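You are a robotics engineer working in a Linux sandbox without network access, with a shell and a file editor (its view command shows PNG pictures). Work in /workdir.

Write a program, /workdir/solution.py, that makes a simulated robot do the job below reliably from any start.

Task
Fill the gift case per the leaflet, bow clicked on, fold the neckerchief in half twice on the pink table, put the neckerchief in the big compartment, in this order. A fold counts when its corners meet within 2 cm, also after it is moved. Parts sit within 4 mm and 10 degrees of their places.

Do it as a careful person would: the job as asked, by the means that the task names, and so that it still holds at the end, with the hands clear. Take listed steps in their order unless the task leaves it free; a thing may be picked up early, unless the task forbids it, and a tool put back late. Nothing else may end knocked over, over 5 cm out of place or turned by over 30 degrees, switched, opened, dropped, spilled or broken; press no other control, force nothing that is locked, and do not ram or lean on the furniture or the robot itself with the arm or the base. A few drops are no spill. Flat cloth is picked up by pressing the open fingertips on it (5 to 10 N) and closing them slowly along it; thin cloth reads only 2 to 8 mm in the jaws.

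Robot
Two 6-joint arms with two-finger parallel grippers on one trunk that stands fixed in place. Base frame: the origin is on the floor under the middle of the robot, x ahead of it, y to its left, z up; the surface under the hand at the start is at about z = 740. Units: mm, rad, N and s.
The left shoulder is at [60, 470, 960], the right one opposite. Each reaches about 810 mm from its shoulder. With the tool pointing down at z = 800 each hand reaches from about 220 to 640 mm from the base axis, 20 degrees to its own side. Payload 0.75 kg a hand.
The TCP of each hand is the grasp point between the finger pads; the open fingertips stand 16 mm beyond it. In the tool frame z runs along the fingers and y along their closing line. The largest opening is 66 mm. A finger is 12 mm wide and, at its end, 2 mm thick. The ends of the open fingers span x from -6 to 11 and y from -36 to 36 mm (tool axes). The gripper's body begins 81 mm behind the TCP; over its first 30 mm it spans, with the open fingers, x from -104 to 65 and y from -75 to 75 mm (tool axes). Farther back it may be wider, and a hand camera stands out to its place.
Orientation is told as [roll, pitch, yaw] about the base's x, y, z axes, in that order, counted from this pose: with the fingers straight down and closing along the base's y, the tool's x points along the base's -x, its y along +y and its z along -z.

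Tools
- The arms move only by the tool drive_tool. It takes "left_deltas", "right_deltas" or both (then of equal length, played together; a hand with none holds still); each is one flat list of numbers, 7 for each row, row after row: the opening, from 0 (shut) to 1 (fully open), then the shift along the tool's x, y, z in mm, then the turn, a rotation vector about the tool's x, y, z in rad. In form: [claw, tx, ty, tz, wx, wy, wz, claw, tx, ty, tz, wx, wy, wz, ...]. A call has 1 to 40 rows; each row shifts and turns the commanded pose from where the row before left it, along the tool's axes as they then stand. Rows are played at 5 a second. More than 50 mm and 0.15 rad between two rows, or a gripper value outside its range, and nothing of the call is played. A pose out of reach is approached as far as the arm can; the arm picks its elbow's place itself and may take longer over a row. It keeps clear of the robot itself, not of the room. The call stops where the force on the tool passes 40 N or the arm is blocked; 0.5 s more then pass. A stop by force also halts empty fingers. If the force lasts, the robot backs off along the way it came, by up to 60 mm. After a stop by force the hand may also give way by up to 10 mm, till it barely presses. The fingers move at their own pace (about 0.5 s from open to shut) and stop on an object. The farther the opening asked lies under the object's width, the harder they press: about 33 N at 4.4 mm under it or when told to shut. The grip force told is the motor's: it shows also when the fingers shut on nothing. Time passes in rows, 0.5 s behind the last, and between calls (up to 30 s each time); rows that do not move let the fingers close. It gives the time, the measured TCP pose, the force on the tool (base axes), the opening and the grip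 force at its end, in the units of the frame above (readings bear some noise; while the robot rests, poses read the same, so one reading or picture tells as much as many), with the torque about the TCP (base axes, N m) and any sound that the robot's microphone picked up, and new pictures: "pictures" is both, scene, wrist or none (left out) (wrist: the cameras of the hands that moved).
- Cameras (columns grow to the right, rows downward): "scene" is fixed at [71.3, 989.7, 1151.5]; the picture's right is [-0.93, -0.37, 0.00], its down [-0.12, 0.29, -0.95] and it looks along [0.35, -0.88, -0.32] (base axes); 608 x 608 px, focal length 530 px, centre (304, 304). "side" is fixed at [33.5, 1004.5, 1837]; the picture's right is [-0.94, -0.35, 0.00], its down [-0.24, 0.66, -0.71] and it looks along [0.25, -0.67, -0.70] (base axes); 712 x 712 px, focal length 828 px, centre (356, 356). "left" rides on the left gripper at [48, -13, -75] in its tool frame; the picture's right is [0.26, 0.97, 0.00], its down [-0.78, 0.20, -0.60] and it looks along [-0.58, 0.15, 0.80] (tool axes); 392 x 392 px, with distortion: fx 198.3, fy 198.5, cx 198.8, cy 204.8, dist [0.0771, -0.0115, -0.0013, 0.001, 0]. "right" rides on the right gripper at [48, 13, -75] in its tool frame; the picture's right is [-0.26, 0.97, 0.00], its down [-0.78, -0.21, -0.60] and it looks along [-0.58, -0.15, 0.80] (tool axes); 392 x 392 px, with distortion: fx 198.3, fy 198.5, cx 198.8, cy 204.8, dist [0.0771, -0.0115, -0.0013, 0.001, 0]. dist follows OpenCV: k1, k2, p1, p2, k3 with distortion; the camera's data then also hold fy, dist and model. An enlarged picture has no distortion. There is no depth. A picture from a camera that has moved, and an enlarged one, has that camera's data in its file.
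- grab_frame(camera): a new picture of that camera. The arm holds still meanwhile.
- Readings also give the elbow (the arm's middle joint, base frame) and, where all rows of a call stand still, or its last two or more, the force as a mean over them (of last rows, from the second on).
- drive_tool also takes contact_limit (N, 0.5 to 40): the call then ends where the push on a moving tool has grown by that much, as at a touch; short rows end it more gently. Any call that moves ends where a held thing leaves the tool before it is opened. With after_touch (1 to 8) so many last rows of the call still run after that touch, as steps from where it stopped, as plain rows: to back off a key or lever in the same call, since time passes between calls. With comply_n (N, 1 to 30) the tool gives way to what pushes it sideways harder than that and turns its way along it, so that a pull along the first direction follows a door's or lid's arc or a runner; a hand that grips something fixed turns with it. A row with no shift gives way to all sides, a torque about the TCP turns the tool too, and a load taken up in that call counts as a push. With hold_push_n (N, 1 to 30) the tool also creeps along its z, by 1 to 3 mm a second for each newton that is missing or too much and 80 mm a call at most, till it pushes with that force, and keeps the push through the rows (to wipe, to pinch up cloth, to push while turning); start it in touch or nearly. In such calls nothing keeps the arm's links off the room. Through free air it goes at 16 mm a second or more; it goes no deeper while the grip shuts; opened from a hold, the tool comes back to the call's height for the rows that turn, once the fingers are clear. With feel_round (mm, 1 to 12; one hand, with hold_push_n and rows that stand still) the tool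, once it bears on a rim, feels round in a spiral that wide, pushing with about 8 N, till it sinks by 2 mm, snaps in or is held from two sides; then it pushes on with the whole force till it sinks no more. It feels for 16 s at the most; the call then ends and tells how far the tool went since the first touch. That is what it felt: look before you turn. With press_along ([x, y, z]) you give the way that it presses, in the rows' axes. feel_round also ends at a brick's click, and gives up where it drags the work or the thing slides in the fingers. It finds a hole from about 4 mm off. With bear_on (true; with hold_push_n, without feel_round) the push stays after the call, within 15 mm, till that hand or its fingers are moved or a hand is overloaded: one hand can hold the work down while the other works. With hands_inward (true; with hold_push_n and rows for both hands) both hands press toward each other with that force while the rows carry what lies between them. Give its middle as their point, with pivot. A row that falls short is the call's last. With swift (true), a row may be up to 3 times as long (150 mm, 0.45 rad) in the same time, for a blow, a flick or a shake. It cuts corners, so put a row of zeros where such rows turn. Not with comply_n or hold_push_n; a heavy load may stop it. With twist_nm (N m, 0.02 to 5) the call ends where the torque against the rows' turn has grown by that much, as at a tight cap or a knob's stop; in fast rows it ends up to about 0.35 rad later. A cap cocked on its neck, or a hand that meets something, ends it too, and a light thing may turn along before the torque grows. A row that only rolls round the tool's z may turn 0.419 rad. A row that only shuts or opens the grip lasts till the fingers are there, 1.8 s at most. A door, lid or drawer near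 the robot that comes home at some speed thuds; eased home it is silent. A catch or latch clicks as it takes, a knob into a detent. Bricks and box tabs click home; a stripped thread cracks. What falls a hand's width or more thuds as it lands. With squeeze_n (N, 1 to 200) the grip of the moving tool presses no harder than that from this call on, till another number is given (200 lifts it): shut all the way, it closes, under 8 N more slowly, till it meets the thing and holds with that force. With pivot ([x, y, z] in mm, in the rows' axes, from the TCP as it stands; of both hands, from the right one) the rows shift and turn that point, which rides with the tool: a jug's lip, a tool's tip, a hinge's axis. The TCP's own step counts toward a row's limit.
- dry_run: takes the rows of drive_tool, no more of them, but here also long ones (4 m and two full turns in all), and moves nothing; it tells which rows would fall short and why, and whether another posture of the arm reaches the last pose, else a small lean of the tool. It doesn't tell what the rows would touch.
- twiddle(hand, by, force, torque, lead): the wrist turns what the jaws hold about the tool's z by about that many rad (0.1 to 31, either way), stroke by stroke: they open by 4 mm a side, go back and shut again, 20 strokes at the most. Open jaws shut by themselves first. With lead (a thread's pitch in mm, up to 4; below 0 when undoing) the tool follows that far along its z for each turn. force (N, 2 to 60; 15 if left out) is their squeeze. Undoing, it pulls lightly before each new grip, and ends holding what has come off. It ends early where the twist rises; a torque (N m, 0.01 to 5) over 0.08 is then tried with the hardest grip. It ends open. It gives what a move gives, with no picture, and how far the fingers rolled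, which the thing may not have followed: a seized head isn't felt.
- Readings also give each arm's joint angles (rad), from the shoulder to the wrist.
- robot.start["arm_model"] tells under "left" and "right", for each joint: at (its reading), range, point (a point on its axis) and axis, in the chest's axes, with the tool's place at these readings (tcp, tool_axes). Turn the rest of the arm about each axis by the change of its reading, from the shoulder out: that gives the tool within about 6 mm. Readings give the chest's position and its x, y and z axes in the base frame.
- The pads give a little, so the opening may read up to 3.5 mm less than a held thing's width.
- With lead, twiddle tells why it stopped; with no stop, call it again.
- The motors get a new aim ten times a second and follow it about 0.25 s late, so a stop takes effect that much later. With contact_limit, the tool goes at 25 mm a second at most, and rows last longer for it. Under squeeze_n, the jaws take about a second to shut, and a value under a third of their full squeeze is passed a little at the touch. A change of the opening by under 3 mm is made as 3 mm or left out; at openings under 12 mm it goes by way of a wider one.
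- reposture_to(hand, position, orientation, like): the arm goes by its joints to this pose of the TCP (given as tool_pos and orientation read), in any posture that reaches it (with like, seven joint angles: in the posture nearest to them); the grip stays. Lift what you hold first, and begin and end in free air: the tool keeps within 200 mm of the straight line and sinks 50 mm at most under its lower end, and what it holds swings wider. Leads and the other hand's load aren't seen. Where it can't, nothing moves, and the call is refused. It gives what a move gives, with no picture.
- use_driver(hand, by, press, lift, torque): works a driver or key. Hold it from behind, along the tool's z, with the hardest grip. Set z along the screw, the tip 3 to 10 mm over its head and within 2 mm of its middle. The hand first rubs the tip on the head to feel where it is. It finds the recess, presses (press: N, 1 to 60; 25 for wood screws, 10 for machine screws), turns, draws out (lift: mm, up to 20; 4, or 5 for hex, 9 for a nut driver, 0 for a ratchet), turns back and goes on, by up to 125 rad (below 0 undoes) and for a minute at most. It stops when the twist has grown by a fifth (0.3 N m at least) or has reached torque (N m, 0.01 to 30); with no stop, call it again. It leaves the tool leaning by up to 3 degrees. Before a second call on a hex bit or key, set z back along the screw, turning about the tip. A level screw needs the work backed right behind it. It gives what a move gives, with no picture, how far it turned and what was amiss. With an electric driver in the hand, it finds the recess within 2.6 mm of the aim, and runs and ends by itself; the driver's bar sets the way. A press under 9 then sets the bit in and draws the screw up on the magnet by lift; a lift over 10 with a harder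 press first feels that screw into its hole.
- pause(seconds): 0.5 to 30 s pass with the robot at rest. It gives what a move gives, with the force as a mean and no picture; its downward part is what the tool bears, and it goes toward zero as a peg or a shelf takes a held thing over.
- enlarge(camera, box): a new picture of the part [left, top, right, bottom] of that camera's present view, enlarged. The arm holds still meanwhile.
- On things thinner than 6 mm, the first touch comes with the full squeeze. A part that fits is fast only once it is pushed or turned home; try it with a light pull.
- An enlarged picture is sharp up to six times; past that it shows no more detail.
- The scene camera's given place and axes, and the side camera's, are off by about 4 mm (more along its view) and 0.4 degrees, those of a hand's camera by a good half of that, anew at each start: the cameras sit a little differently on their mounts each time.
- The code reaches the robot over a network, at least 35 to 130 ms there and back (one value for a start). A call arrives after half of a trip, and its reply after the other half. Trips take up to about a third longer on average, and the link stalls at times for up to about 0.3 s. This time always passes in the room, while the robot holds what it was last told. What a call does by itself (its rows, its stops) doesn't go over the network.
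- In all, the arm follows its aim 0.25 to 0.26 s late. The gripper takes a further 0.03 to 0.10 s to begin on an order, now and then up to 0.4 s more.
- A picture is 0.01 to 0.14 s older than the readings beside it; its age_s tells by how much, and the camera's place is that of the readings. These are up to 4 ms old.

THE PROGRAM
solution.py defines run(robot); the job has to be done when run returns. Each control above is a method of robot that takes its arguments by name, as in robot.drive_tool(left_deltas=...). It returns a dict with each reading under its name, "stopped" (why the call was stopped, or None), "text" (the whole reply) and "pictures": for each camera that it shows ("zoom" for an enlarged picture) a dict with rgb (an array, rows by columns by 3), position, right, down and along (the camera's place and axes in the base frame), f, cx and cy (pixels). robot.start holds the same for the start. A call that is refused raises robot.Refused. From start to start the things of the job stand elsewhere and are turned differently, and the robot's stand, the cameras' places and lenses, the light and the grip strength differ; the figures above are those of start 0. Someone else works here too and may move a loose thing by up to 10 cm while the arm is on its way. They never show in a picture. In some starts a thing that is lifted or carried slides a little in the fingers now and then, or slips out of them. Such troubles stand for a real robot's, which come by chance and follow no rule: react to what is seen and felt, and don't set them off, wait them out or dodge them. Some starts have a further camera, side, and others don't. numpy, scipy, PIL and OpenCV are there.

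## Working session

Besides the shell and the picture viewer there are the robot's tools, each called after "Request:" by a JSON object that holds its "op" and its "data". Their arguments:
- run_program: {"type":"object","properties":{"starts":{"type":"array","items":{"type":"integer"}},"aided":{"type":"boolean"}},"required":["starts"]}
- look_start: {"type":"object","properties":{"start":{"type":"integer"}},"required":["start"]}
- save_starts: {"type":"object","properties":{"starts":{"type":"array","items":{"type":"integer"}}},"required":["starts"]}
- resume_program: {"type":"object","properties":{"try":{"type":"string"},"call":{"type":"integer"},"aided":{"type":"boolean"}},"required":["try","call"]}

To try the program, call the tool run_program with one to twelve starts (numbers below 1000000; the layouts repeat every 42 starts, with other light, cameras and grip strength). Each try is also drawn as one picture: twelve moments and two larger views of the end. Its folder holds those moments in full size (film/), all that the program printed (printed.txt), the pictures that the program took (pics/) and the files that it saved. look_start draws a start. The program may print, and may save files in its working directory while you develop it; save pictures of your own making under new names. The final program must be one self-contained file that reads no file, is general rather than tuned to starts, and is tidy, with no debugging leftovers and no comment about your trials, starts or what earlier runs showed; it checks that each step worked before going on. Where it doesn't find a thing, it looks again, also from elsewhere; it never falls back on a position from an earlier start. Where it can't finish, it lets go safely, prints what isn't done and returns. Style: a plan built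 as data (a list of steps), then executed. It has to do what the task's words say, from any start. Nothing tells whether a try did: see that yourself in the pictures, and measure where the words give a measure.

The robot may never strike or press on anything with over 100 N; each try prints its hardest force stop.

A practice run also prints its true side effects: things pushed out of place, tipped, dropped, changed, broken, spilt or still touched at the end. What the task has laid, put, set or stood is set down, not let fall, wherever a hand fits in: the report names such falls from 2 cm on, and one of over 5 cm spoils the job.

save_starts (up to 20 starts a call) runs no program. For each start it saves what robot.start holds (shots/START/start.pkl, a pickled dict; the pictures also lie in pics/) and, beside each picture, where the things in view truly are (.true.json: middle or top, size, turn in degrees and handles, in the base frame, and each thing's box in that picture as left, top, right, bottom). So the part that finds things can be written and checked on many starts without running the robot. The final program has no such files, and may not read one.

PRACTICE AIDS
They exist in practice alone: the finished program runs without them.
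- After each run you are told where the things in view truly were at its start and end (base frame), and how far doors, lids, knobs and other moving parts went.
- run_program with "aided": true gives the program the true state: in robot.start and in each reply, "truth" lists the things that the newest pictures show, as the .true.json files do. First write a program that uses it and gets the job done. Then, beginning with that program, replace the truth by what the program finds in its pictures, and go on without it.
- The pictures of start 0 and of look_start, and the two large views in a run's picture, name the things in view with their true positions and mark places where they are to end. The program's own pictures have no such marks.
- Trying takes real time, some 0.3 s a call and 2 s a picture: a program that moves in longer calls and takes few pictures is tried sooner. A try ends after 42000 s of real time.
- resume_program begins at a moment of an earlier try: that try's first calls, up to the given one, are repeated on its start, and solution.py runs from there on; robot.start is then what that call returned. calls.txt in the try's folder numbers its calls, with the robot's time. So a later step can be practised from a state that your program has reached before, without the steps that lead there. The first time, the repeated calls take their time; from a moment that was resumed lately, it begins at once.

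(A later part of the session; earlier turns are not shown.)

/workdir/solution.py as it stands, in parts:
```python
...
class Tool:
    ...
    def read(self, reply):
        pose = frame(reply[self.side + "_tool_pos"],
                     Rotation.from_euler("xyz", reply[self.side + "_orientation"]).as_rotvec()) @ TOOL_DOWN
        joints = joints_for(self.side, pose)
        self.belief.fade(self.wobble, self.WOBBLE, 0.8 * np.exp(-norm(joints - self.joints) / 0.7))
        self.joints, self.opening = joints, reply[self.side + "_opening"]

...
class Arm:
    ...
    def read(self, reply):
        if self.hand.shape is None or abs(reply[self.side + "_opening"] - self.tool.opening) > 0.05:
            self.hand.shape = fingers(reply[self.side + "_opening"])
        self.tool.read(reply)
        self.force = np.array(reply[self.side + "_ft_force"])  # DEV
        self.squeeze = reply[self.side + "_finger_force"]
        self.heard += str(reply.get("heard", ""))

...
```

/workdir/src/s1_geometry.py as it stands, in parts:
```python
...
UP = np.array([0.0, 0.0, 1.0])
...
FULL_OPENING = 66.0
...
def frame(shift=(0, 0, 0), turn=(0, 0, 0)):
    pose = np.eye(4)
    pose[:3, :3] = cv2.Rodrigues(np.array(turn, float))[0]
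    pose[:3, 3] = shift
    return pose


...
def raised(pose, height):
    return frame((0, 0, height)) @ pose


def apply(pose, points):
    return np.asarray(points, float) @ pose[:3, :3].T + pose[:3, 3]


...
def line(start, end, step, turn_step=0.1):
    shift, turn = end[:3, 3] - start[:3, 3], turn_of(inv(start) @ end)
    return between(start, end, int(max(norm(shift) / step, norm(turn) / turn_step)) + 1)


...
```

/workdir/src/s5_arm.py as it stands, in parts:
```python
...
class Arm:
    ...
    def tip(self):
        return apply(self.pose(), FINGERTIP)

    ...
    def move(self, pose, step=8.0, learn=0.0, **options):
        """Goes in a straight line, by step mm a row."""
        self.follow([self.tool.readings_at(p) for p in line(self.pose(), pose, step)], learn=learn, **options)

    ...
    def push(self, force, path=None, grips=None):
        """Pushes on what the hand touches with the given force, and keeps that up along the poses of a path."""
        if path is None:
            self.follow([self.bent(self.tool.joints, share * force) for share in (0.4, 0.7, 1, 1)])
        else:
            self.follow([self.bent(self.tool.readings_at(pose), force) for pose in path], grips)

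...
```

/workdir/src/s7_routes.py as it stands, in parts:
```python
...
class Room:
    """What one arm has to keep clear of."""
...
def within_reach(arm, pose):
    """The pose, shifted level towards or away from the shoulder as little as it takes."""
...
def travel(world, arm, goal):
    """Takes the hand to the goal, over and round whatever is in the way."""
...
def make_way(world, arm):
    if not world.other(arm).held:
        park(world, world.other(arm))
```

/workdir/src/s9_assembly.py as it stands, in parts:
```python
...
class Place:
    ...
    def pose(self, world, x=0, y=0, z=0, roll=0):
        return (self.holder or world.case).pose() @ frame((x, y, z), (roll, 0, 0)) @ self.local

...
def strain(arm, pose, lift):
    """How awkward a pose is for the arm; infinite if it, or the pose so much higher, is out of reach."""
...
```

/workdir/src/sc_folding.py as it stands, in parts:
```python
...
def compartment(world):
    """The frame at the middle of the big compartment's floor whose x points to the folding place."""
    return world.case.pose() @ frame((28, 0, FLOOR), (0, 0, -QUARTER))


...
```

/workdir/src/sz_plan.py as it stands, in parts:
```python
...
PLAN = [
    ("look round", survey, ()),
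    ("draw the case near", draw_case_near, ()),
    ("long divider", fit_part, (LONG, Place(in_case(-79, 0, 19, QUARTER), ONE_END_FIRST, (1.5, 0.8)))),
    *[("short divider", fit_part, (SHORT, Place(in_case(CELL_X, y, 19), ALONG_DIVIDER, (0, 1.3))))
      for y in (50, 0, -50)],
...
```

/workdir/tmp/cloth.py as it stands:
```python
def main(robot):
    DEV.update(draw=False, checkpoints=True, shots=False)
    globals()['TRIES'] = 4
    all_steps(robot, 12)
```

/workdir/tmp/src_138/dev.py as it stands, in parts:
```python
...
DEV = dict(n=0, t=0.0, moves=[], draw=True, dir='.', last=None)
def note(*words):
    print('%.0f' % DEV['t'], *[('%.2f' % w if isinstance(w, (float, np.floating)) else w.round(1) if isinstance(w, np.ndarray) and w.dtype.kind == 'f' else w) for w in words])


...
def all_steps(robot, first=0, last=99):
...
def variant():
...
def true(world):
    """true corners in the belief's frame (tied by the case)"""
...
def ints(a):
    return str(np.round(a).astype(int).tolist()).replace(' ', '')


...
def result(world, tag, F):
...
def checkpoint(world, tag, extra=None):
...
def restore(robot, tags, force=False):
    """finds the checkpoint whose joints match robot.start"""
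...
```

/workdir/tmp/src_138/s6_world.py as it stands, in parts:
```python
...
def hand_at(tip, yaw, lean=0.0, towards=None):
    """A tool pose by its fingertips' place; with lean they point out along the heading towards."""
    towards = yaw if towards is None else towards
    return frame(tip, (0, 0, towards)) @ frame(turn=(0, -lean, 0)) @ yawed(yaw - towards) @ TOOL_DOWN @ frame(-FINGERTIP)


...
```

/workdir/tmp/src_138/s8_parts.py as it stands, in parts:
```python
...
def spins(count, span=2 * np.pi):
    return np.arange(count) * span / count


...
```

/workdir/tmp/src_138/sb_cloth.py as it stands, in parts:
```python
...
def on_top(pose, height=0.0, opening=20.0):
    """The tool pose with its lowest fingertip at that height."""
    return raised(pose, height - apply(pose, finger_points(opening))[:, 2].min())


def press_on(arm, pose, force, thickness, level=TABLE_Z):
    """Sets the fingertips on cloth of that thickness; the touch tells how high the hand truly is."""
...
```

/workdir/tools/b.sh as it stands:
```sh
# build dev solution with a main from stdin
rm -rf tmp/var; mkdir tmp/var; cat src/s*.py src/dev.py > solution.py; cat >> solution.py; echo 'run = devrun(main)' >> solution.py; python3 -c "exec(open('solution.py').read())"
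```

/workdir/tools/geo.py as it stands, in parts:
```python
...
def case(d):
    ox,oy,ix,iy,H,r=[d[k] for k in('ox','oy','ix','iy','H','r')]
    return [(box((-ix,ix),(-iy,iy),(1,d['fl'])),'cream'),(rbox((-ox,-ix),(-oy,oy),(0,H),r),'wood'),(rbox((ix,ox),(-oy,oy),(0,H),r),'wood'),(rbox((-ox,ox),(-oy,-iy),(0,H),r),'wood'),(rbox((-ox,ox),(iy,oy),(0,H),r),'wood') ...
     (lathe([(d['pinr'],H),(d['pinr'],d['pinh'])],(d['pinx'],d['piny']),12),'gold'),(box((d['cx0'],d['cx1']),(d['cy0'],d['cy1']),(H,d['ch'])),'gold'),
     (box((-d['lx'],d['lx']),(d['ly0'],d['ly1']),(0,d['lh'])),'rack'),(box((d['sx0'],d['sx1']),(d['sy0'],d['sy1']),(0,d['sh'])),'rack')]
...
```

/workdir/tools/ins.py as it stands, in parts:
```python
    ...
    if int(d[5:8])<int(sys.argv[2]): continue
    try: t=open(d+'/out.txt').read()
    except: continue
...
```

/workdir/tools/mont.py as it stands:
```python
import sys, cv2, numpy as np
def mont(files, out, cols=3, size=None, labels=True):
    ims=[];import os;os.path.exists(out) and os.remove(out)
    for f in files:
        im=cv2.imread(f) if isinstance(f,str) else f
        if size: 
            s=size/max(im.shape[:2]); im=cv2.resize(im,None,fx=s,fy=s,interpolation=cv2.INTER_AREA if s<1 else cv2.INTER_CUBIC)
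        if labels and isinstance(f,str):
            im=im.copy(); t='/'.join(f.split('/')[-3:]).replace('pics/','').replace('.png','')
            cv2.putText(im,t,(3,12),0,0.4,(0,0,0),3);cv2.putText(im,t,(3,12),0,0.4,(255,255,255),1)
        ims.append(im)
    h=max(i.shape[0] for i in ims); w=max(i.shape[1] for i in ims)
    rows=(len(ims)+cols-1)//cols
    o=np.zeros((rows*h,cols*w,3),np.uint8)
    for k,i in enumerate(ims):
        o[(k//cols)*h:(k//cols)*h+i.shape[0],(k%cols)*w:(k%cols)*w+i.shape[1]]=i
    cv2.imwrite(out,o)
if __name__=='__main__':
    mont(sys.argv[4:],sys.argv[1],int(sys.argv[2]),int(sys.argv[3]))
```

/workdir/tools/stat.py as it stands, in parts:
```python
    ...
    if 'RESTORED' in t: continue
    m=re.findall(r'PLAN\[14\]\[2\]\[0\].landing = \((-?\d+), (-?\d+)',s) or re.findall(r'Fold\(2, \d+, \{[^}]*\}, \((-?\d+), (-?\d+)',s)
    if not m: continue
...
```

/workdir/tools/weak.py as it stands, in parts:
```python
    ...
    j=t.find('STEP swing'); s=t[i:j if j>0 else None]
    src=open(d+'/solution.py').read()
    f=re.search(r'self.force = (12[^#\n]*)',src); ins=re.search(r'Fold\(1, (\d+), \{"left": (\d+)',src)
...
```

View /workdir/tmp/m.png

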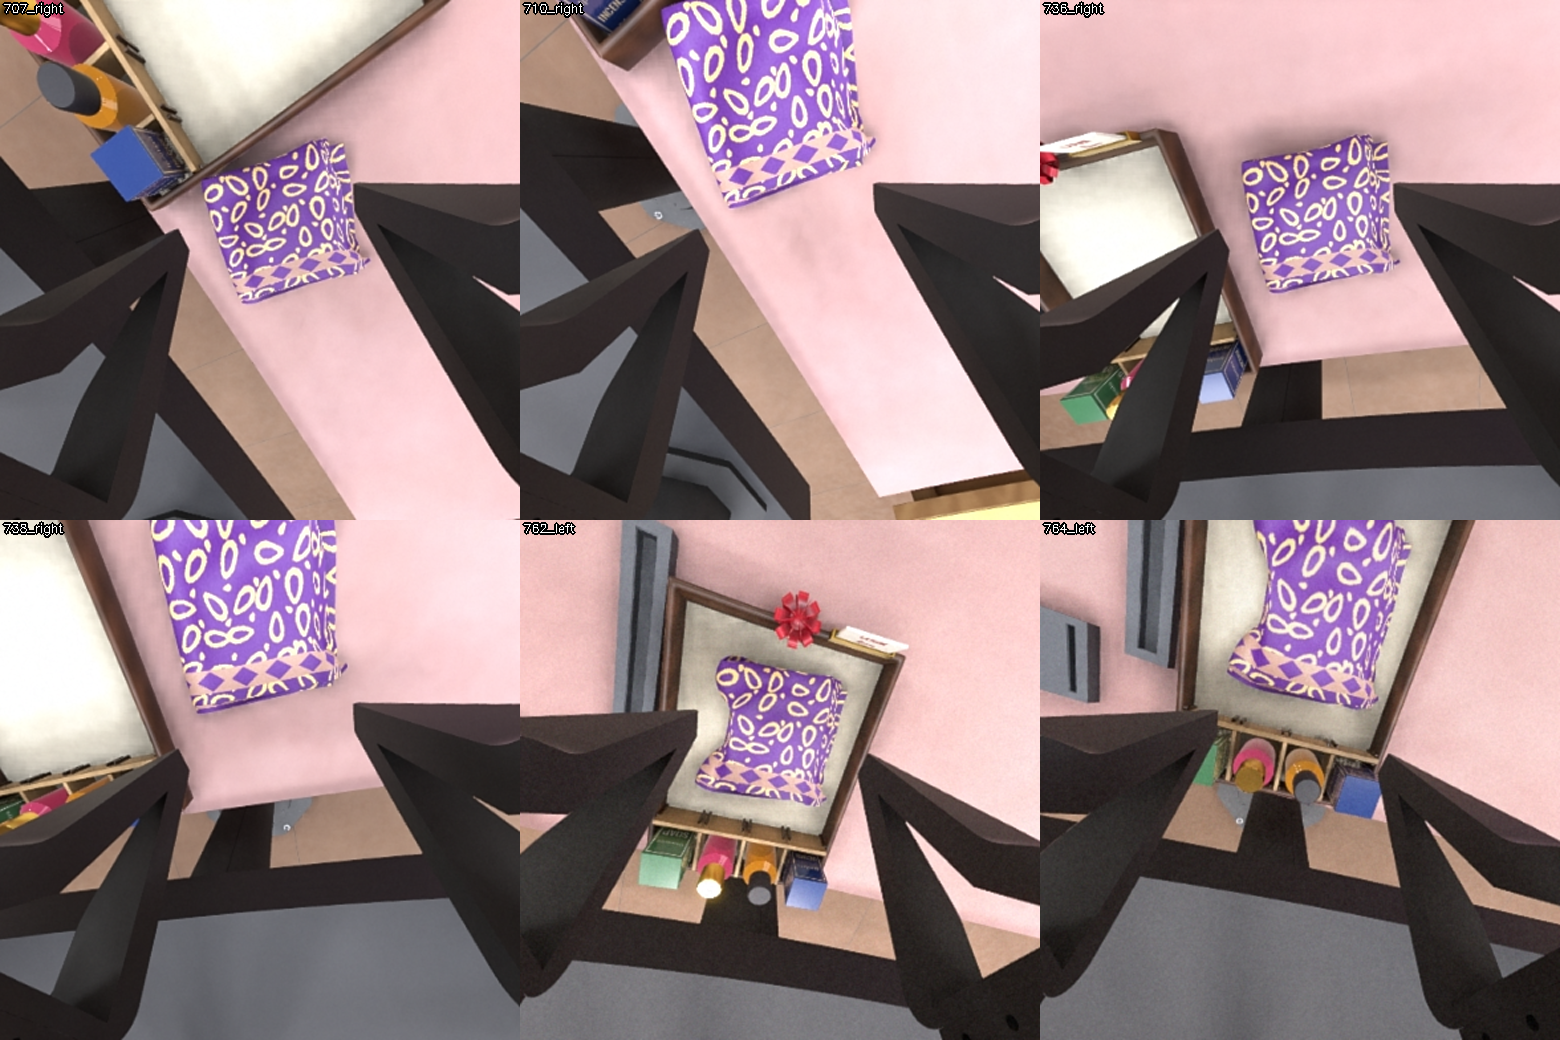

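```bash
cd /workdir && cat > tools/all.py <<'EOF'
import re,glob,sys,json,numpy as np
for d in sorted(glob.glob('runs/*')):
    n=int(d[5:8])
    if n<int(sys.argv[1]): continue
    try: t=open(d+'/out.txt').read(); s=open(d+'/solution.py').read()
    except: continue
    if 'INCASE4' not in t or 'REL1' not in t: continue
    m=re.findall(r'PLAN\[14\]\[2\]\[0\].landing = \((-?\d+), (-?\d+)',s) or re.findall(r'Fold\(2, \d+, \{[^}]*\}, \((-?\d+), (-?\d+)',s)
    g=lambda tag:(re.findall(tag+r' gap (\d+) (?:xy \d+ )?(\[\[\S+\]\]) (\[\S+\])',t) or [('','','')])[-1]
    print(d[5:].replace('_start','/'),','.join(m[-1]),*[g(k)[1].replace('],[',' ').replace('[[','[').replace(']]',']') for k in ('REL1','LAND2','REL2','END4','INCASE4')],g('LAND2')[2],g('REL2')[0],g('END4')[0],g('INCASE4')[0])
EOF
python3 tools/all.py 100
```

```text
100/0 -23,-8 [5,-6,7 -6,5,8] [-1,-3,7 -6,-1,14 -19,-5,15] [-1,-2,0 -5,0,2 -18,-7,6] [0,-3,0 -3,0,2 -12,-6,6] [1,-6,0 -2,-4,2 -9,-7,7] [-3,0] 21 15 13
100/1 -23,-8 [-8,-5,9 2,4,1] [-2,0,1 -11,6,25 -16,5,19] [-2,-1,1 0,11,5 -6,5,8] [-3,-1,1 1,12,3 -4,3,6] [-2,-3,0 4,10,2 1,1,4] [-2,-6] 13 14 14
100/11 -23,-8 [-1,-5,6 1,6,8] [-2,0,6 -11,-4,26 -11,-4,27] [-1,1,5 -3,-8,12 -4,-8,12] [-1,-1,0 -1,-10,5 0,-7,6] [-1,-3,0 -2,-10,5 1,-7,5] [-2,-1] 15 11 11
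100/16 -23,-8 [3,-7,0 0,6,4] [-6,-8,3 -9,5,19 -10,-5,18] [-6,-9,2 3,-3,2 -2,-6,5] [-5,-10,2 5,-2,2 4,-2,11] [-6,-11,3 5,-2,2 5,0,17] [-3,1] 11 15 21
100/27 -23,-8 [7,-6,13 3,4,1] [-2,-5,12 -3,-9,25 -11,-9,22] [-2,-6,12 3,-10,15 -8,-9,15] [0,-6,0 4,-11,1 -5,-9,3] [0,-9,3 4,-10,5 -2,-9,7] [-4,5] 20 12 12
100/29 -23,-8 [-5,-3,1 -3,7,15] [0,4,1 -11,11,21 -17,-1,14] [1,6,0 1,9,3 -7,-3,6] [0,5,0 1,8,3 -6,-1,7] [1,5,0 4,9,3 1,0,5] [-4,-4] 15 12 10
105/46 -23,-8 [3,-5,5 4,7,6] [-2,-2,5 -5,4,30 -9,1,26] [-1,-2,5 12,2,5 -1,-2,8] [-2,-2,3 13,3,3 -1,-2,8] [0,-5,2 15,-6,2 1,-7,8] [-4,0] 15 16 16
105/56 -23,-8 [8,-8,3 2,7,0] [-2,-7,5 -5,3,25 -8,-5,23] [-2,-6,0 7,1,2 1,-6,7] [-2,-8,0 7,3,1 1,-7,3] [0,-10,0 9,1,1 6,-8,2] [-6,1] 11 14 14
105/58 -23,-8 [1,-4,0 3,8,2] [0,-4,1 -1,4,24 -7,1,21] [0,-4,0 10,2,2 4,0,5] [-1,-6,0 12,4,2 0,-3,4] [0,-9,0 13,2,2 4,-5,4] [-9,-3] 12 16 17
105/63 -23,-8 [-1,-12,9 8,6,4] [-7,0,3 -5,5,20 -16,6,14] [-7,-1,3 9,1,7 -3,5,8] [-7,0,3 10,4,6 -4,5,12] [-7,-1,4 12,4,6 2,6,10] [-5,-5] 17 18 20
109/2 -26,-9 [12,-10,0 9,7,0] [-5,-10,3 -30,1,14 -22,1,13] [-5,-10,0 -12,5,12 -14,3,5] [-5,-11,0 -6,0,10 -14,1,5] [-6,-12,0 -7,-3,9 -12,2,6] [-1,5] 20 16 16
109/25 -26,-9 [0,-8,10 0,4,7] [2,4,7 1,8,34 -14,-1,20] [2,3,3 19,6,2 -3,-2,3] [2,3,1 19,9,1 0,-3,3] [1,0,1 17,4,2 2,-6,4] [-7,-4] 23 22 18
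109/9 -26,-9 [-6,-2,2 -2,6,1] [2,6,2 -11,5,20 -20,-1,24] [2,6,0 -1,5,4 -6,-3,11] [2,6,0 0,4,4 -1,-3,5] [6,6,0 5,7,1 15,1,2] [-6,-5] 16 11 15
116/1 -26,-9 [-10,-10,17 0,4,4] [-2,12,17 -12,1,21 -17,0,17] [2,14,12 1,-1,8 -10,0,11] [3,17,5 1,-2,2 -2,1,7] [4,14,4 3,-3,1 3,0,6] [-4,-6] 19 19 17
116/17 -26,-9 [-7,-3,1 2,6,3] [2,8,0 -12,2,23 -15,2,23] [2,8,0 1,1,8 -4,0,9] [2,11,0 3,0,4 3,4,6] [4,1,0 5,-1,3 8,2,5] [-4,-4] 13 11 10
116/18 -26,-9 [-6,-3,3 3,7,0] [3,7,3 -10,2,28 -14,-3,26] [4,7,3 9,2,7 3,-4,13] [3,7,3 10,2,3 15,4,2] [2,6,1 15,2,4 24,5,3] [-6,-2] 14 15 25
116/25 -26,-9 [-2,-10,12 3,7,5] [-5,1,11 -6,-3,29 -12,0,27] [-4,-1,9 4,-6,10 -4,-5,11] [-7,-8,0 6,-6,1 3,-2,2] [-10,-7,0 6,-6,1 10,-1,1] [-2,0] 13 13 21
116/6 -26,-9 [5,-10,8 2,6,1] [-6,-6,9 -10,-8,24 -10,-6,25] [-5,-7,4 0,-9,4 -5,-8,8] [-6,-8,1 1,-10,2 -6,-10,4] [-4,-10,1 11,-10,1 7,-8,4] [-3,3] 12 12 15
116/63 -26,-9 [4,-9,7 3,2,4] [-4,-5,5 -12,1,29 -19,-7,19] [-3,-5,0 5,-1,6 -3,-8,4] [-3,-4,0 5,0,5 -5,-7,3] [-1,-8,0 9,0,7 3,-6,7] [0,1] 11 12 15
125/100 -28,-8 [0,-7,7 3,2,0] [-2,-1,7 -12,5,25 -17,-2,21] [-1,2,7 0,3,10 -7,-4,10] [0,1,1 -1,7,4 -1,-1,5] [1,0,1 1,7,6 4,1,7] [-5,0] 13 8 9
125/86 -28,-8 [-2,-10,12 5,3,5] [-4,1,8 -13,16,23 -21,4,15] [-3,4,10 1,14,13 -13,2,11] [-1,0,1 4,13,2 -10,2,3] [-2,-4,0 -1,8,1 -3,-2,3] [-3,-4] 19 18 12
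125/92 -28,-8 [-2,-4,1 1,6,8] [-1,2,1 -13,1,19 -21,-1,15] [-1,2,1 -8,-1,7 -17,-2,13] [0,2,1 -6,0,2 -12,-2,7] [0,0,1 -3,-1,2 -6,-3,4] [-4,-2] 21 14 8
125/96 -28,-8 [-1,-1,7 9,8,4] [4,1,5 -8,8,26 -16,7,16] [3,1,5 10,5,6 -6,5,12] [3,0,3 10,5,4 0,6,11] [3,-3,1 8,2,4 4,2,7] [-9,-6] 17 13 9
125/97 -28,-8 [-49,-4,1 -23,3,5] [-8,51,1 -22,5,14 -39,2,2] [-8,53,1 -6,9,5 -29,3,3] [-10,50,1 -6,10,4 -23,2,4] [-2,51,1 -8,10,3 -9,6,12] [-2,-6] 55 51 51
128/103 -28,-8 [-4,-2,3 0,9,10] [-2,-2,3 -11,-1,24 -22,-4,23] [-2,-3,1 1,-1,1 -12,-7,15] [-2,-3,1 3,-1,1 -3,-3,3] [-1,-4,1 5,-2,2 3,-2,4] [-1,-1] 20 7 6
128/104 -28,-8 [-4,-6,8 -10,5,1] [-2,2,6 -8,6,31 -16,-1,24] [-2,4,9 7,8,9 -7,2,17] [-2,3,4 7,8,1 -4,1,3] [0,1,4 10,6,1 3,2,5] [-2,-3] 18 12 12
128/106 -28,-8 [0,-4,8 0,5,2] [1,-1,6 -8,-4,23 -15,-7,25] [-1,-1,6 -2,-3,12 -9,-7,13] [2,6,4 3,1,7 -9,-7,8] [1,3,4 1,-3,8 -8,-9,9] [-5,0] 17 17 16
128/110 -28,-8 [-48,-1,12 3,7,6] [-4,38,14 -12,1,22 -22,-2,20] [-5,41,13 -7,-3,11 -18,-3,19] [-3,46,7 -8,-5,0 -14,-6,6] [-2,42,11 -5,-5,0 -3,2,1] [-2,-3] 47 53 48
128/89 -28,-8 [-5,-4,3 4,8,6] [-3,6,5 -12,-3,20 -17,-1,24] [-3,7,4 -5,-6,2 -9,-6,6] [-4,7,2 -6,-6,0 -4,-4,4] [-3,6,1 0,-7,0 3,-3,3] [-2,0] 14 14 13
128/97 -28,-8 [-5,-3,7 0,9,5] [2,6,5 -12,4,26 -17,-3,24] [2,6,3 3,2,9 -6,-4,14] [3,5,0 4,2,5 0,-2,6] [2,1,0 6,1,5 4,-3,6] [-5,-3] 17 9 8
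137/105 -28,-8 [-8,-5,1 -6,6,6] [3,10,0 -9,5,15 -14,-1,21] [3,11,0 -5,-1,0 -11,-4,12] [3,12,0 -2,-2,0 -9,-2,8] [2,9,0 0,-4,0 -6,-8,7] [-6,-3] 24 20 20
137/114 -28,-8 [-10,-3,6 -3,8,4] [-1,10,6 -13,3,23 -14,1,24] [0,11,3 3,5,1 -2,0,6] [0,11,2 4,3,0 4,1,9] [1,8,2 8,2,0 11,4,12] [-4,-4] 12 13 17
137/88 -28,-8 [-1,-3,1 2,7,2] [0,1,1 -14,4,21 -16,-1,21] [0,1,1 -3,2,5 -11,-2,10] [0,1,0 -2,1,1 -9,-1,5] [1,-1,1 2,-1,1 -5,-5,4] [-3,-2] 15 11 9
137/98 -28,-8 [8,-6,11 4,6,9] [-3,-9,8 -16,-8,17 -18,-5,15] [-3,-10,5 -5,-11,6 -12,-8,11] [-6,-11,3 -4,-10,4 -9,-8,10] [-3,-12,1 3,-12,4 3,-7,8] [-5,3] 18 16 13
137/99 -28,-8 [-4,-3,1 2,6,5] [-1,1,1 -12,1,21 -19,1,18] [0,1,0 -4,-5,5 -15,-4,7] [-1,2,1 -4,-4,4 -14,-2,9] [0,0,1 0,-8,0 -9,-6,8] [-4,-3] 18 17 13
146/34 -28,-8 [-10,-3,2 2,11,9] [4,11,1 -17,0,24 -15,8,25] [3,12,1 3,3,0 -3,4,6] [3,13,0 2,2,1 -3,2,4] [4,10,-1 4,-2,0 0,-2,2] [-2,-7] 12 13 13
147/76 -28,-8 [1,-9,1 4,1,3] [2,8,0 -29,5,11 -30,6,6] [2,9,0 -5,13,25 -12,5,13] [3,7,0 12,17,11 7,10,9] [5,5,0 17,14,11 12,6,12] [-7,-10] 29 24 25
```

```bash
cd /workdir && grep -l -i -E "tamp|nudge" tmp/*.py runs/*/solution.py | tr '\n' ' '; f=$(grep -l -i "tamp" runs/*/solution.py | tail -1); echo $f; grep -n -i -A22 "def tamp" $f | head -60; for g in $(grep -l -i "TAMP" runs/*/out.txt); do echo $g; grep -E "gap" $g | cut -c1-120 | tail -5; done | tail -70
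```

```text
tmp/e1.py tmp/tamp.py runs/070_start12/solution.py runs/070_start14/solution.py runs/070_start17/solution.py runs/070_start2/solution.py runs/070_start6/solution.py runs/070_start8/solution.py runs/079_start17/solution.py runs/079_start17/solution.py
2327:def tamp(world, arm, spot, yaw, rise=1.5, wide=64, end=36):
2328-    """spot: where the outer finger ends; its x points inwards"""
2329-    openings = np.linspace(wide, end, 9)
2330-    path = [on_top(spot @ frame((end - o / 2, 0, 0), (0, -rise / o, 0)) @ hand_at((0, 0, 0), yaw), TABLE_Z + 0.2) for o in openings]
2331-    arm.grip = wide
2332-    travel(world, arm, raised(path[0], 40))
2333-    press_on(arm, path[0], 6, 0.2)
2334-    arm.push(-6 * UP, path, openings)
2335-    note('TAMPED', arm.tool.opening, apply(inv(spot), arm.tip()))
2336-    result(world, 'IN', DEV['F'])
2337-    arm.push(-6 * UP, path[:3:-1], openings[:3:-1])
2338-    arm.move(raised(arm.pose(), 60))
2339-def main(robot):
2340-    DEV.update(draw=False, shots=False)
2341-    world, hem = restore(robot, TAG)
2342-    right = world.arms['right']
2343-    hem.go(-32, -10, 2.5 + 1.2 * hem.fold.layers)
2344-    release(hem.hands, 7)
2345-    DEV['F'] = F = hem.place @ frame((0, -hem.half - hem.fold.insets["right"], 0))
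2346-    result(world, 'REL', F)
2347-    world.cloth.layers *= 2
2348-    world.cloth.put(None, hem.place @ frame((-80, 0, 0)), np.zeros(6))
2349-    make_way(world, right)
runs/079_start17/out.txt
290 REL2 gap 24 xy 23 [[1,8,10],[-13,2,14],[-14,-9,3]] [-6,-1] 17 0.24
306 IN4 gap 31 xy 31 [[20,13,11],[5,1,14],[6,-15,10]] [-25,4] 19 0.24
310 X4 gap 29 xy 29 [[19,9,12],[7,-2,14],[4,-16,6]] [-33,2] 17 0.24
322 IN4 gap 33 xy 33 [[17,14,13],[6,5,14],[2,-15,6]] [-32,-3] 17 0.23
326 Y4 gap 31 xy 30 [[17,10,12],[6,3,14],[1,-15,5]] [-32,2] 17 0.24
```

```bash
cd /workdir && grep -h CHECKPOINT runs/147_start76/out.txt runs/137_start105/out.txt | grep -E "step1[3-6]|ready|over2|fold2"; grep -n -E " 1019.4 | 981.6 | 919.5 " runs/147_start76/calls.txt; cat > tmp/jig.py <<'EOF'
def main(robot):
    DEV.update(draw=False, checkpoints=False, shots=True)
    world, _ = restore(robot, '1[34]7_*/cp_step16')
    middle = compartment(world); arm = world.arms['left']
    c = apply(inv(middle), true(world)); note('C', ints(c))
    out = np.array([c[:, 0].max(), c[:, 1].min(), 0]); corner = np.array([100, -104.5, 0])
    spot = out + (-70, 70, 0)
    room = Room(world, arm, [world.cloth], alone=True)
    way = [middle @ frame((corner - out) + np.array([1, -1, 0]) * k) for k in (-8, 0, 6, 12, 18, 24)]
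    def cost(hand):
        poses = [pose @ hand for pose in [middle, way[-1]]]
        effort = sum(strain(arm, pose, 30) for pose in poses)
        return effort if effort < np.inf and min(map(room.arm_gap, poses)) > 10 else np.inf
    hand = min((on_top(hand_at(spot, yaw, lean)) for yaw in spins(8) for lean in (0, 0.3, -0.3, 0.6, -0.6)), key=cost)
    note('COST', cost(hand), hand[:3, 1], hand[:3, 2])
    make_way(world, arm); arm.grip = FULL_OPENING
    travel(world, arm, within_reach(arm, raised(middle @ hand, 50)))
    press_on(arm, middle @ hand, 2, 0.7, middle[2, 3])
    result(world, 'DOWN', middle)
    last = middle
    for w in way:
        arm.push(-2 * UP, [p @ hand for p in line(last, w, 4)]); last = w
        note('TIP', apply(inv(middle), arm.tip()) - spot - (corner - out)); result(world, 'PUSH', middle)
    arm.move(within_reach(arm, raised(arm.pose(), 60)), step=12)
    result(world, 'UP', middle)
    press_on(arm, last @ hand, 2, 0.7, middle[2, 3])
    arm.push(-2 * UP, [p @ hand for p in line(last, way[0], 4)])
    arm.move(within_reach(arm, raised(arm.pose(), 60)), step=12)
    result(world, 'BACK', middle)
EOF
sh tools/b.sh < tmp/jig.py
```

```text
766 CHECKPOINT step13 333
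788 CHECKPOINT step14 341
884 CHECKPOINT over2 403
919 CHECKPOINT fold2 425
919 CHECKPOINT step15 425
982 CHECKPOINT ready 453
1019 CHECKPOINT step16 472
544 CHECKPOINT step13 448
568 CHECKPOINT step14 455
656 CHECKPOINT over2 516
694 CHECKPOINT fold2 538
694 CHECKPOINT step15 538
750 CHECKPOINT ready 565
787 CHECKPOINT step16 585
664:664 919.5 s grab_frame
691:691 981.6 s grab_frame
711:711 1019.4 s grab_frame
```

Request:
{"op": "resume_program", "data": {"try": "147_start76", "call": 711, "aided": true}}

```text
start 76: the program ran to its end; ended at 1028 s after 0 calls; force stops 1, the hardest at 49 N; side effects: none; picture: runs/148_start76/film.png
truly, at the start (base frame, mm): long divider middle [503.0, 431.0, 759.0], turned -96.0 degrees; short divider middle [335.0, 333.0, 765.0], turned -90.0 degrees; short divider middle [335.0, 297.0, 765.0], turned -90.0 degrees; short divider middle [335.0, 261.0, 765.0], turned -90.0 degrees; greeting card middle [335.0, 369.0, 767.0], turned 0.0 degrees; soap box middle [599.0, 326.0, 779.0], turned -4.0 degrees; rose water bottle middle [636.0, 226.0, 785.0], turned 96.0 degrees; amber oil bottle middle [483.0, 262.0, 785.0], turned 165.0 degrees; incense box middle [699.0, 349.0, 779.0], turned -83.0 degrees; red bow middle [335.0, 411.0, 752.0], turned 92.0 degrees; neckerchief middle [424.0, -261.0, 740.0], its own corners [[255.0, -90.0, 740.0], [253.0, -430.0, 740.0], [593.0, -432.0, 740.0], [595.0, -92.0, 740.0]], 100% lying open; pink table top [630.0, -70.0, 740.0], turned -90.0 degrees; big compartment top [497.0, 45.0, 746.0], turned -90.0 degrees; gift case middle [465.0, 45.0, 765.0], turned -90.0 degrees
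truly, at the end (base frame, mm): long divider middle [327.0, 61.0, 765.0], turned 93.0 degrees; short divider middle [300.0, 9.0, 765.0], turned -87.0 degrees; short divider middle [298.0, 60.0, 765.0], turned -87.0 degrees; short divider middle [296.0, 109.0, 765.0], turned -87.0 degrees; greeting card middle [546.0, 12.0, 799.0], turned 93.0 degrees; soap box middle [540.0, 288.0, 759.0], turned -17.0 degrees; rose water bottle middle [572.0, 102.0, 759.0], turned 1.0 degrees; amber oil bottle middle [298.0, 35.0, 791.0], turned 135.0 degrees; incense box middle [301.0, -17.0, 785.0], turned -177.0 degrees; red bow middle [544.0, 72.0, 788.0], turned -42.0 degrees; neckerchief middle [351.0, -254.0, 747.0], its own corners [[346.0, -166.0, 740.0], [346.0, -285.0, 743.0], [340.0, -439.0, 740.0], [386.0, -140.0, 740.0]], 31% lying open; pink table top [630.0, -70.0, 740.0], turned -90.0 degrees; big compartment top [437.0, 66.0, 746.0], turned -87.0 degrees; gift case middle [405.0, 65.0, 765.0], turned -87.0 degrees; gift case leaflet middle [848.0, 65.0, 873.0], turned -99.0 degrees
```

```bash
cd /workdir; cat runs/148_*/out.txt | cut -c1-170; ls runs/148_*/*.jpg
```

```text
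Traceback (most recent call last):
  File "solution.py", line 2304, in go
    main(rec)
    ~~~~^^^^^
  File "solution.py", line 2472, in main
    world, _ = restore(robot, '1[34]7_*/cp_step16')
               ~~~~~~~^^^^^^^^^^^^^^^^^^^^^^^^^^^^^
  File "solution.py", line 2460, in restore
    raise Trouble('no checkpoint')
<run_path>.Trouble: no checkpoint

real 0.032810211181640625 cpu 0.933548409ls: cannot access 'runs/148_*/*.jpg': No such file or directory
```

```bash
cd /workdir && cat tmp/cloth.py; python3 - <<'EOF'
s=open('tmp/jig.py').read()
s=s.replace("""    DEV.update(draw=False, checkpoints=False, shots=True)
    world, _ = restore(robot, '1[34]7_*/cp_step16')
""","""    DEV.update(draw=False, checkpoints=True, shots=False)
    PLAN[14][2][0].landing = [(-16, 0), (-38, -16), (-16, -16), (-38, 0)][variant() % 4]
    all_steps(robot, 12, 16)
    world = DEV['world']; checkpoint(world, 'in'); DEV['shots'] = True
""").replace('-104.5','-163')
open('tmp/jig2.py','w').write(s)
EOF
sh tools/b.sh < tmp/jig2.py
```

```text
def main(robot):
    DEV.update(draw=False, checkpoints=True, shots=False)
    globals()['TRIES'] = 4
    all_steps(robot, 12)
```

Request:
{"op": "run_program", "data": {"starts": [0,1], "aided": true}}

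```text
start 0: the program ran to its end; ended at 481 s after 291 calls; force stops 0; side effects: none; picture: runs/149_start0/film.png
truly, at the start (base frame, mm): long divider middle [478.0, 289.0, 759.0], turned 167.0 degrees; short divider middle [285.0, 333.0, 765.0], turned -90.0 degrees; short divider middle [285.0, 297.0, 765.0], turned -90.0 degrees; short divider middle [285.0, 261.0, 765.0], turned -90.0 degrees; greeting card middle [285.0, 369.0, 767.0], turned 0.0 degrees; soap box middle [436.0, 408.0, 779.0], turned 125.0 degrees; rose water bottle middle [622.0, 142.0, 785.0], turned 11.0 degrees; amber oil bottle middle [340.0, 460.0, 785.0], turned 117.0 degrees; incense box middle [641.0, 432.0, 779.0], turned -112.0 degrees; red bow middle [688.0, 268.0, 752.0], turned 171.0 degrees; neckerchief middle [443.0, -317.0, 740.0], its own corners [[266.0, -155.0, 740.0], [281.0, -494.0, 740.0], [620.0, -479.0, 740.0], [605.0, -140.0, 740.0]], 100% lying open; pink table top [580.0, -70.0, 740.0], turned -90.0 degrees; big compartment top [447.0, 45.0, 746.0], turned -90.0 degrees; gift case middle [415.0, 45.0, 765.0], turned -90.0 degrees
truly, at the end (base frame, mm): long divider middle [478.0, 289.0, 759.0], turned 167.0 degrees; short divider middle [285.0, 333.0, 765.0], turned -90.0 degrees; short divider middle [285.0, 297.0, 765.0], turned -90.0 degrees; short divider middle [285.0, 261.0, 765.0], turned -90.0 degrees; greeting card middle [285.0, 369.0, 767.0], turned 0.0 degrees; soap box middle [436.0, 408.0, 779.0], turned 125.0 degrees; rose water bottle middle [622.0, 142.0, 785.0], turned 11.0 degrees; amber oil bottle middle [340.0, 460.0, 785.0], turned 117.0 degrees; incense box middle [641.0, 432.0, 779.0], turned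 -112.0 degrees; red bow middle [688.0, 268.0, 752.0], turned 171.0 degrees; neckerchief middle [349.0, 48.0, 750.0], its own corners [[287.0, -7.0, 746.0], [302.0, -14.0, 747.0], [289.0, -9.0, 758.0], [293.0, -6.0, 746.0]], 19% lying open; pink table top [580.0, -70.0, 740.0], turned -90.0 degrees; big compartment top [428.0, 64.0, 746.0], turned -90.0 degrees; gift case middle [396.0, 64.0, 765.0], turned -90.0 degrees; gift case leaflet middle [770.0, -20.0, 873.0], turned -90.0 degrees

start 1: the program ran to its end; ended at 466 s after 292 calls; force stops 0; side effects: none; picture: runs/149_start1/film.png
truly, at the start (base frame, mm): long divider middle [415.0, 202.0, 765.0], turned 0.0 degrees; short divider middle [285.0, 333.0, 765.0], turned -90.0 degrees; short divider middle [285.0, 297.0, 765.0], turned -90.0 degrees; short divider middle [285.0, 261.0, 765.0], turned -90.0 degrees; greeting card middle [285.0, 369.0, 767.0], turned 0.0 degrees; soap box middle [642.0, 387.0, 779.0], turned -51.0 degrees; rose water bottle middle [327.0, 462.0, 785.0], turned -22.0 degrees; amber oil bottle middle [364.0, 338.0, 785.0], turned 147.0 degrees; incense box middle [543.0, 365.0, 779.0], turned -153.0 degrees; red bow middle [650.0, 154.0, 752.0], turned 178.0 degrees; neckerchief middle [415.0, -256.0, 740.0], its own corners [[257.0, -75.0, 740.0], [234.0, -414.0, 740.0], [573.0, -437.0, 740.0], [596.0, -98.0, 740.0]], 100% lying open; pink table top [580.0, -70.0, 740.0], turned -90.0 degrees; big compartment top [447.0, 45.0, 746.0], turned -90.0 degrees; gift case middle [415.0, 45.0, 765.0], turned -90.0 degrees
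truly, at the end (base frame, mm): long divider middle [415.0, 202.0, 765.0], turned 0.0 degrees; short divider middle [285.0, 333.0, 765.0], turned -90.0 degrees; short divider middle [285.0, 297.0, 765.0], turned -90.0 degrees; short divider middle [285.0, 261.0, 765.0], turned -90.0 degrees; greeting card middle [285.0, 369.0, 767.0], turned 0.0 degrees; soap box middle [642.0, 387.0, 779.0], turned -51.0 degrees; rose water bottle middle [327.0, 462.0, 785.0], turned -22.0 degrees; amber oil bottle middle [364.0, 338.0, 785.0], turned 147.0 degrees; incense box middle [543.0, 365.0, 779.0], turned -153.0 degrees; red bow middle [650.0, 154.0, 752.0], turned 178.0 degrees; neckerchief middle [343.0, 63.0, 749.0], its own corners [[292.0, -4.0, 746.0], [282.0, 2.0, 746.0], [282.0, 1.0, 746.0], [294.0, 1.0, 746.0]], 18% lying open; pink table top [580.0, -70.0, 740.0], turned -90.0 degrees; big compartment top [428.0, 67.0, 746.0], turned -90.0 degrees; gift case middle [396.0, 67.0, 765.0], turned -90.0 degrees
```

```bash
cd /workdir; for f in runs/149_*/out.txt; do grep -E "VARI|gap|TIP|COST|Error|TROUBLE" $f | cut -c1-170; done; ls runs/149_*/c*.jpg
```

```text
0 VARIANT 0
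174 REL1 gap 10 xy 6 [[0,-5,9],[5,4,3]] [-2,-6] 10 0.49
304 LAND2 gap 25 xy 16 [[-3,-2,7],[-2,12,21],[-13,9,8]] [-3,-1] 22 0.23
312 REL2 gap 18 xy 17 [[-2,-1,9],[9,12,2],[-4,12,5]] [-3,-1] 15 0.23
332 END4 gap 18 xy 18 [[-1,-3,0],[6,13,0],[-6,9,2]] [-8,-1] 16 0.23
400 FLAT4 gap 16 xy 16 [[-1,-4,0],[7,10,0],[-5,8,2]] [65,-84] 16 0.23
436 INCASE4 gap 14 xy 14 [[0,-4,0],[9,7,1],[-1,7,2]] [72,-67] 30 0.21
436 COST 0.38 [-0.7  0.7  0. ] [ 0.  0. -1.]
451 DOWN4 gap 15 xy 15 [[-1,-5,0],[9,6,0],[-1,6,2]] [74,-65] 31 0.21
457 TIP [-7.2 12.4  2.6]
457 PUSH4 gap 15 xy 15 [[0,-5,0],[9,7,1],[-1,7,2]] [83,-147] 30 0.20
459 TIP [-2.   7.1  2.5]
459 PUSH4 gap 15 xy 15 [[-1,-5,0],[8,7,1],[-2,7,2]] [89,-152] 30 0.21
461 TIP [3.6 2.1 2.7]
461 PUSH4 gap 17 xy 17 [[0,-5,0],[7,10,1],[-1,6,2]] [94,-156] 30 0.20
463 TIP [ 8.8 -3.7  2.7]
463 PUSH4 gap 18 xy 18 [[0,0,0],[5,17,1],[0,6,3]] [97,-162] 29 0.19
465 TIP [15.5 -8.9  2.5]
465 PUSH4 gap 20 xy 16 [[-1,0,1],[0,16,1],[-1,3,16]] [102,-162] 29 0.18
466 TIP [ 20.7 -13.8   2.5]
466 PUSH4 gap 26 xy 14 [[-2,-2,0],[0,12,0],[-1,-1,22]] [102,-160] 30 0.17
469 UP4 gap 26 xy 15 [[0,-3,1],[1,12,0],[1,-1,22]] [101,-158] 31 0.18
481 BACK4 gap 18 xy 17 [[1,-6,0],[8,9,1],[3,-4,12]] [72,-131] 31 0.19
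0 VARIANT 1
168 REL1 gap 12 xy 12 [[8,-8,0],[3,7,3]] [1,-6] 11 0.49
292 LAND2 gap 35 xy 24 [[-4,-5,0],[-20,-6,25],[-22,-9,26]] [-3,-3] 26 0.24
302 REL2 gap 21 xy 18 [[-4,-5,0],[-9,-8,3],[-15,-11,11]] [-3,-3] 25 0.24
323 END4 gap 19 xy 18 [[-1,-4,0],[-9,-9,1],[-14,-12,3]] [-8,-2] 25 0.24
388 FLAT4 gap 19 xy 18 [[-1,-5,0],[-8,-11,1],[-13,-13,3]] [84,-65] 23 0.24
423 INCASE4 gap 13 xy 13 [[-1,-6,0],[-4,-10,1],[-7,-11,2]] [80,-59] 26 0.21
423 COST 0.40 [-0.7  0.7  0. ] [ 0.  0. -1.]
440 DOWN4 gap 14 xy 13 [[-1,-7,0],[-4,-11,1],[-6,-12,3]] [80,-58] 27 0.21
445 TIP [-9.1  9.9  3. ]
445 PUSH4 gap 14 xy 13 [[-1,-7,0],[-4,-11,0],[-6,-12,2]] [89,-142] 26 0.21
447 TIP [-1.3  1.7  2.6]
447 PUSH4 gap 14 xy 14 [[-1,-7,0],[-6,-10,0],[-8,-11,0]] [96,-150] 26 0.20
448 TIP [ 3.8 -1.6  2.8]
448 PUSH4 gap 11 xy 11 [[-1,-7,0],[-8,-7,0],[-8,-8,0]] [100,-154] 26 0.20
450 TIP [ 9.8 -6.4  2.4]
450 PUSH4 gap 8 xy 8 [[0,-3,0],[-7,-3,0],[-5,-4,0]] [103,-158] 27 0.19
451 TIP [ 16.8 -13.8   2.7]
451 PUSH4 gap 5 xy 5 [[0,-1,0],[-5,0,0],[-3,-1,0]] [103,-161] 31 0.17
453 TIP [ 21.7 -19.1   2.8]
453 PUSH4 gap 4 xy 3 [[0,-1,0],[-3,-1,2],[-2,-1,3]] [103,-161] 32 0.16
455 UP4 gap 4 xy 4 [[1,-3,0],[-2,-3,0],[-1,-3,2]] [102,-159] 30 0.16
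466 BACK4 gap 12 xy 12 [[5,-2,0],[-1,-12,0],[0,-12,0]] [70,-129] 26 0.18
runs/149_start0/c30_DOWN4.jpg
runs/149_start0/c31_PUSH4.jpg
runs/149_start0/c32_PUSH4.jpg
runs/149_start0/c33_PUSH4.jpg
runs/149_start0/c34_PUSH4.jpg
runs/149_start0/c35_PUSH4.jpg
runs/149_start0/c36_PUSH4.jpg
runs/149_start0/c37_UP4.jpg
runs/149_start0/c38_BACK4.jpg
runs/149_start1/c30_DOWN4.jpg
runs/149_start1/c31_PUSH4.jpg
runs/149_start1/c32_PUSH4.jpg
runs/149_start1/c33_PUSH4.jpg
runs/149_start1/c34_PUSH4.jpg
runs/149_start1/c35_PUSH4.jpg
runs/149_start1/c36_PUSH4.jpg
runs/149_start1/c37_UP4.jpg
runs/149_start1/c38_BACK4.jpg
```

```bash
cd /workdir && ls runs/*/c*END4.jpg runs/*/z*.jpg 2>/dev/null | awk -F/ '{print $2}' | uniq -c | tr '\n' ' '; for f in runs/1[0-4]*/out.txt; do h=$(grep -h "HELD2" $f | tail -1 | awk '{print $3}'); e=$(grep -h "END4" $f | tail -1 | awk '{print $4,$7}'); [ -n "$e" ] && echo $(echo $f | cut -d/ -f2) $h $e; done | tail -32; python3 tools/mont.py tmp/m.png 3 500 runs/149_start0/c30* runs/149_start0/c37* runs/149_start0/c38* runs/149_start1/c30* runs/149_start1/c37* runs/149_start1/c38*
```

```text
      4 050_start1       4 050_start20       1 051_start1       2 051_start15       2 051_start19       2 051_start20       2 051_start3       2 051_start7       4 056_start1       6 061_start1       1 068_start17       1 068_start18       1 068_start47       1 068_start5       1 068_start51       1 068_start9       5 069_start17       3 069_start2       5 069_start4       4 069_start47       3 069_start9       3 070_start12       3 070_start14       4 070_start17       3 070_start2       4 070_start6       4 070_start8       3 071_start17       3 072_start17       4 076_start17       4 077_start12      10 078_start3       4 078_start7       2 079_start17       6 129_start110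       6 130_start110       6 131_start110 105_start56 [[-1,-13,22],[-1,-21,17]] 14 [[-2,-8,0],[7,3,1],[1,-7,3]]
105_start58 [[-2,-21,20],[-3,-22,16]] 16 [[-1,-6,0],[12,4,2],[0,-3,4]]
105_start63 [[-13,-17,7],[-2,-18,2]] 18 [[-7,0,3],[10,4,6],[-4,5,12]]
109_start2 [[-11,-11,1],[-3,-11,3]] 16 [[-5,-11,0],[-6,0,10],[-14,1,5]]
109_start25 [[-2,-15,30],[-2,-22,10]] 22 [[2,3,1],[19,9,1],[0,-3,3]]
109_start9 [[-12,-17,10],[-12,-23,11]] 11 [[2,6,0],[0,4,4],[-1,-3,5]]
116_start1 [[0,-21,15],[-2,-23,10]] 19 [[3,17,5],[1,-2,2],[-2,1,7]]
116_start17 [[-1,-21,16],[-4,-23,10]] 11 [[2,11,0],[3,0,4],[3,4,6]]
116_start18 [[-8,-25,18],[-4,-22,18]] 15 [[3,7,3],[10,2,3],[15,4,2]]
116_start25 [[1,-28,25],[-4,-27,18]] 13 [[-7,-8,0],[6,-6,1],[3,-2,2]]
116_start6 [[-2,-24,19],[-2,-23,17]] 12 [[-6,-8,1],[1,-10,2],[-6,-10,4]]
116_start63 [[-5,-18,24],[-2,-23,11]] 12 [[-3,-4,0],[5,0,5],[-5,-7,3]]
125_start100 [[-1,-19,18],[-4,-22,13]] 8 [[0,1,1],[-1,7,4],[-1,-1,5]]
125_start86 [[-1,-5,17],[-1,-19,5]] 18 [[-1,0,1],[4,13,2],[-10,2,3]]
125_start92 [[-7,-21,15],[-6,-22,8]] 14 [[0,2,1],[-6,0,2],[-12,-2,7]]
125_start96 [[-3,-21,16],[-2,-17,6]] 13 [[3,0,3],[10,5,4],[0,6,11]]
125_start97 [[-3,-15,13],[-16,-26,-28]] 51 [[-10,50,1],[-6,10,4],[-23,2,4]]
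128_start103 [[-6,-26,16],[-5,-22,14]] 7 [[-2,-3,1],[3,-1,1],[-3,-3,3]]
128_start104 [[-3,-16,28],[-4,-26,21]] 12 [[-2,3,4],[7,8,1],[-4,1,3]]
128_start106 [[-5,-25,16],[-6,-25,15]] 17 [[2,6,4],[3,1,7],[-9,-7,8]]
128_start110 [[-3,-25,16],[-4,-23,9]] 53 [[-3,46,7],[-8,-5,0],[-14,-6,6]]
128_start89 [[0,-24,18],[-1,-22,15]] 14 [[-4,7,2],[-6,-6,0],[-4,-4,4]]
128_start97 [[-6,-23,17],[-6,-24,16]] 9 [[3,5,0],[4,2,5],[0,-2,6]]
137_start105 [[4,-18,15],[-2,-23,13]] 20 [[3,12,0],[-2,-2,0],[-9,-2,8]]
137_start114 [[0,-21,17],[-1,-22,16]] 13 [[0,11,2],[4,3,0],[4,1,9]]
137_start88 [[-1,-18,17],[-2,-22,10]] 11 [[0,1,0],[-2,1,1],[-9,-1,5]]
137_start98 [[-2,-22,16],[-3,-21,10]] 16 [[-6,-11,3],[-4,-10,4],[-9,-8,10]]
137_start99 [[-2,-22,18],[-3,-22,11]] 17 [[-1,2,1],[-4,-4,4],[-14,-2,9]]
146_start34 [[0,-26,17],[-2,-21,17]] 13 [[3,13,0],[2,2,1],[-3,2,4]]
147_start76 [[-14,-13,7],[-5,-22,-2]] 24 [[3,7,0],[12,17,11],[7,10,9]]
149_start0 [[-4,-15,20],[-2,-19,2]] 18 [[-1,-3,0],[6,13,0],[-6,9,2]]
149_start1 [[-3,-22,18],[-3,-23,17]] 19 [[-1,-4,0],[-9,-9,1],[-14,-12,3]]
```

```bash
cd /workdir && cat > tmp/y50.py <<'EOF'
def main(robot):
    DEV.update(draw=False, checkpoints=True, shots=False)
    if abs(robot.start['left_tool_pos'][0] - 391.5) < 0.3 and abs(robot.start['left_tool_pos'][1] - 228.3) < 0.3:
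        old = pull_case
        def patched(world, arm, handle, length):
            if handle[1]:
                y = world.case.pose()[1, 3] - 14
                return y > 8 and old(world, world.arms['right'], np.array([0, -103.5, 0]), max(y * 1.2, 13))
            return old(world, arm, handle, length)
        globals()['pull_case'] = patched
    all_steps(robot)
EOF
sh tools/b.sh < tmp/y50.py
```

```text
(no output)
```

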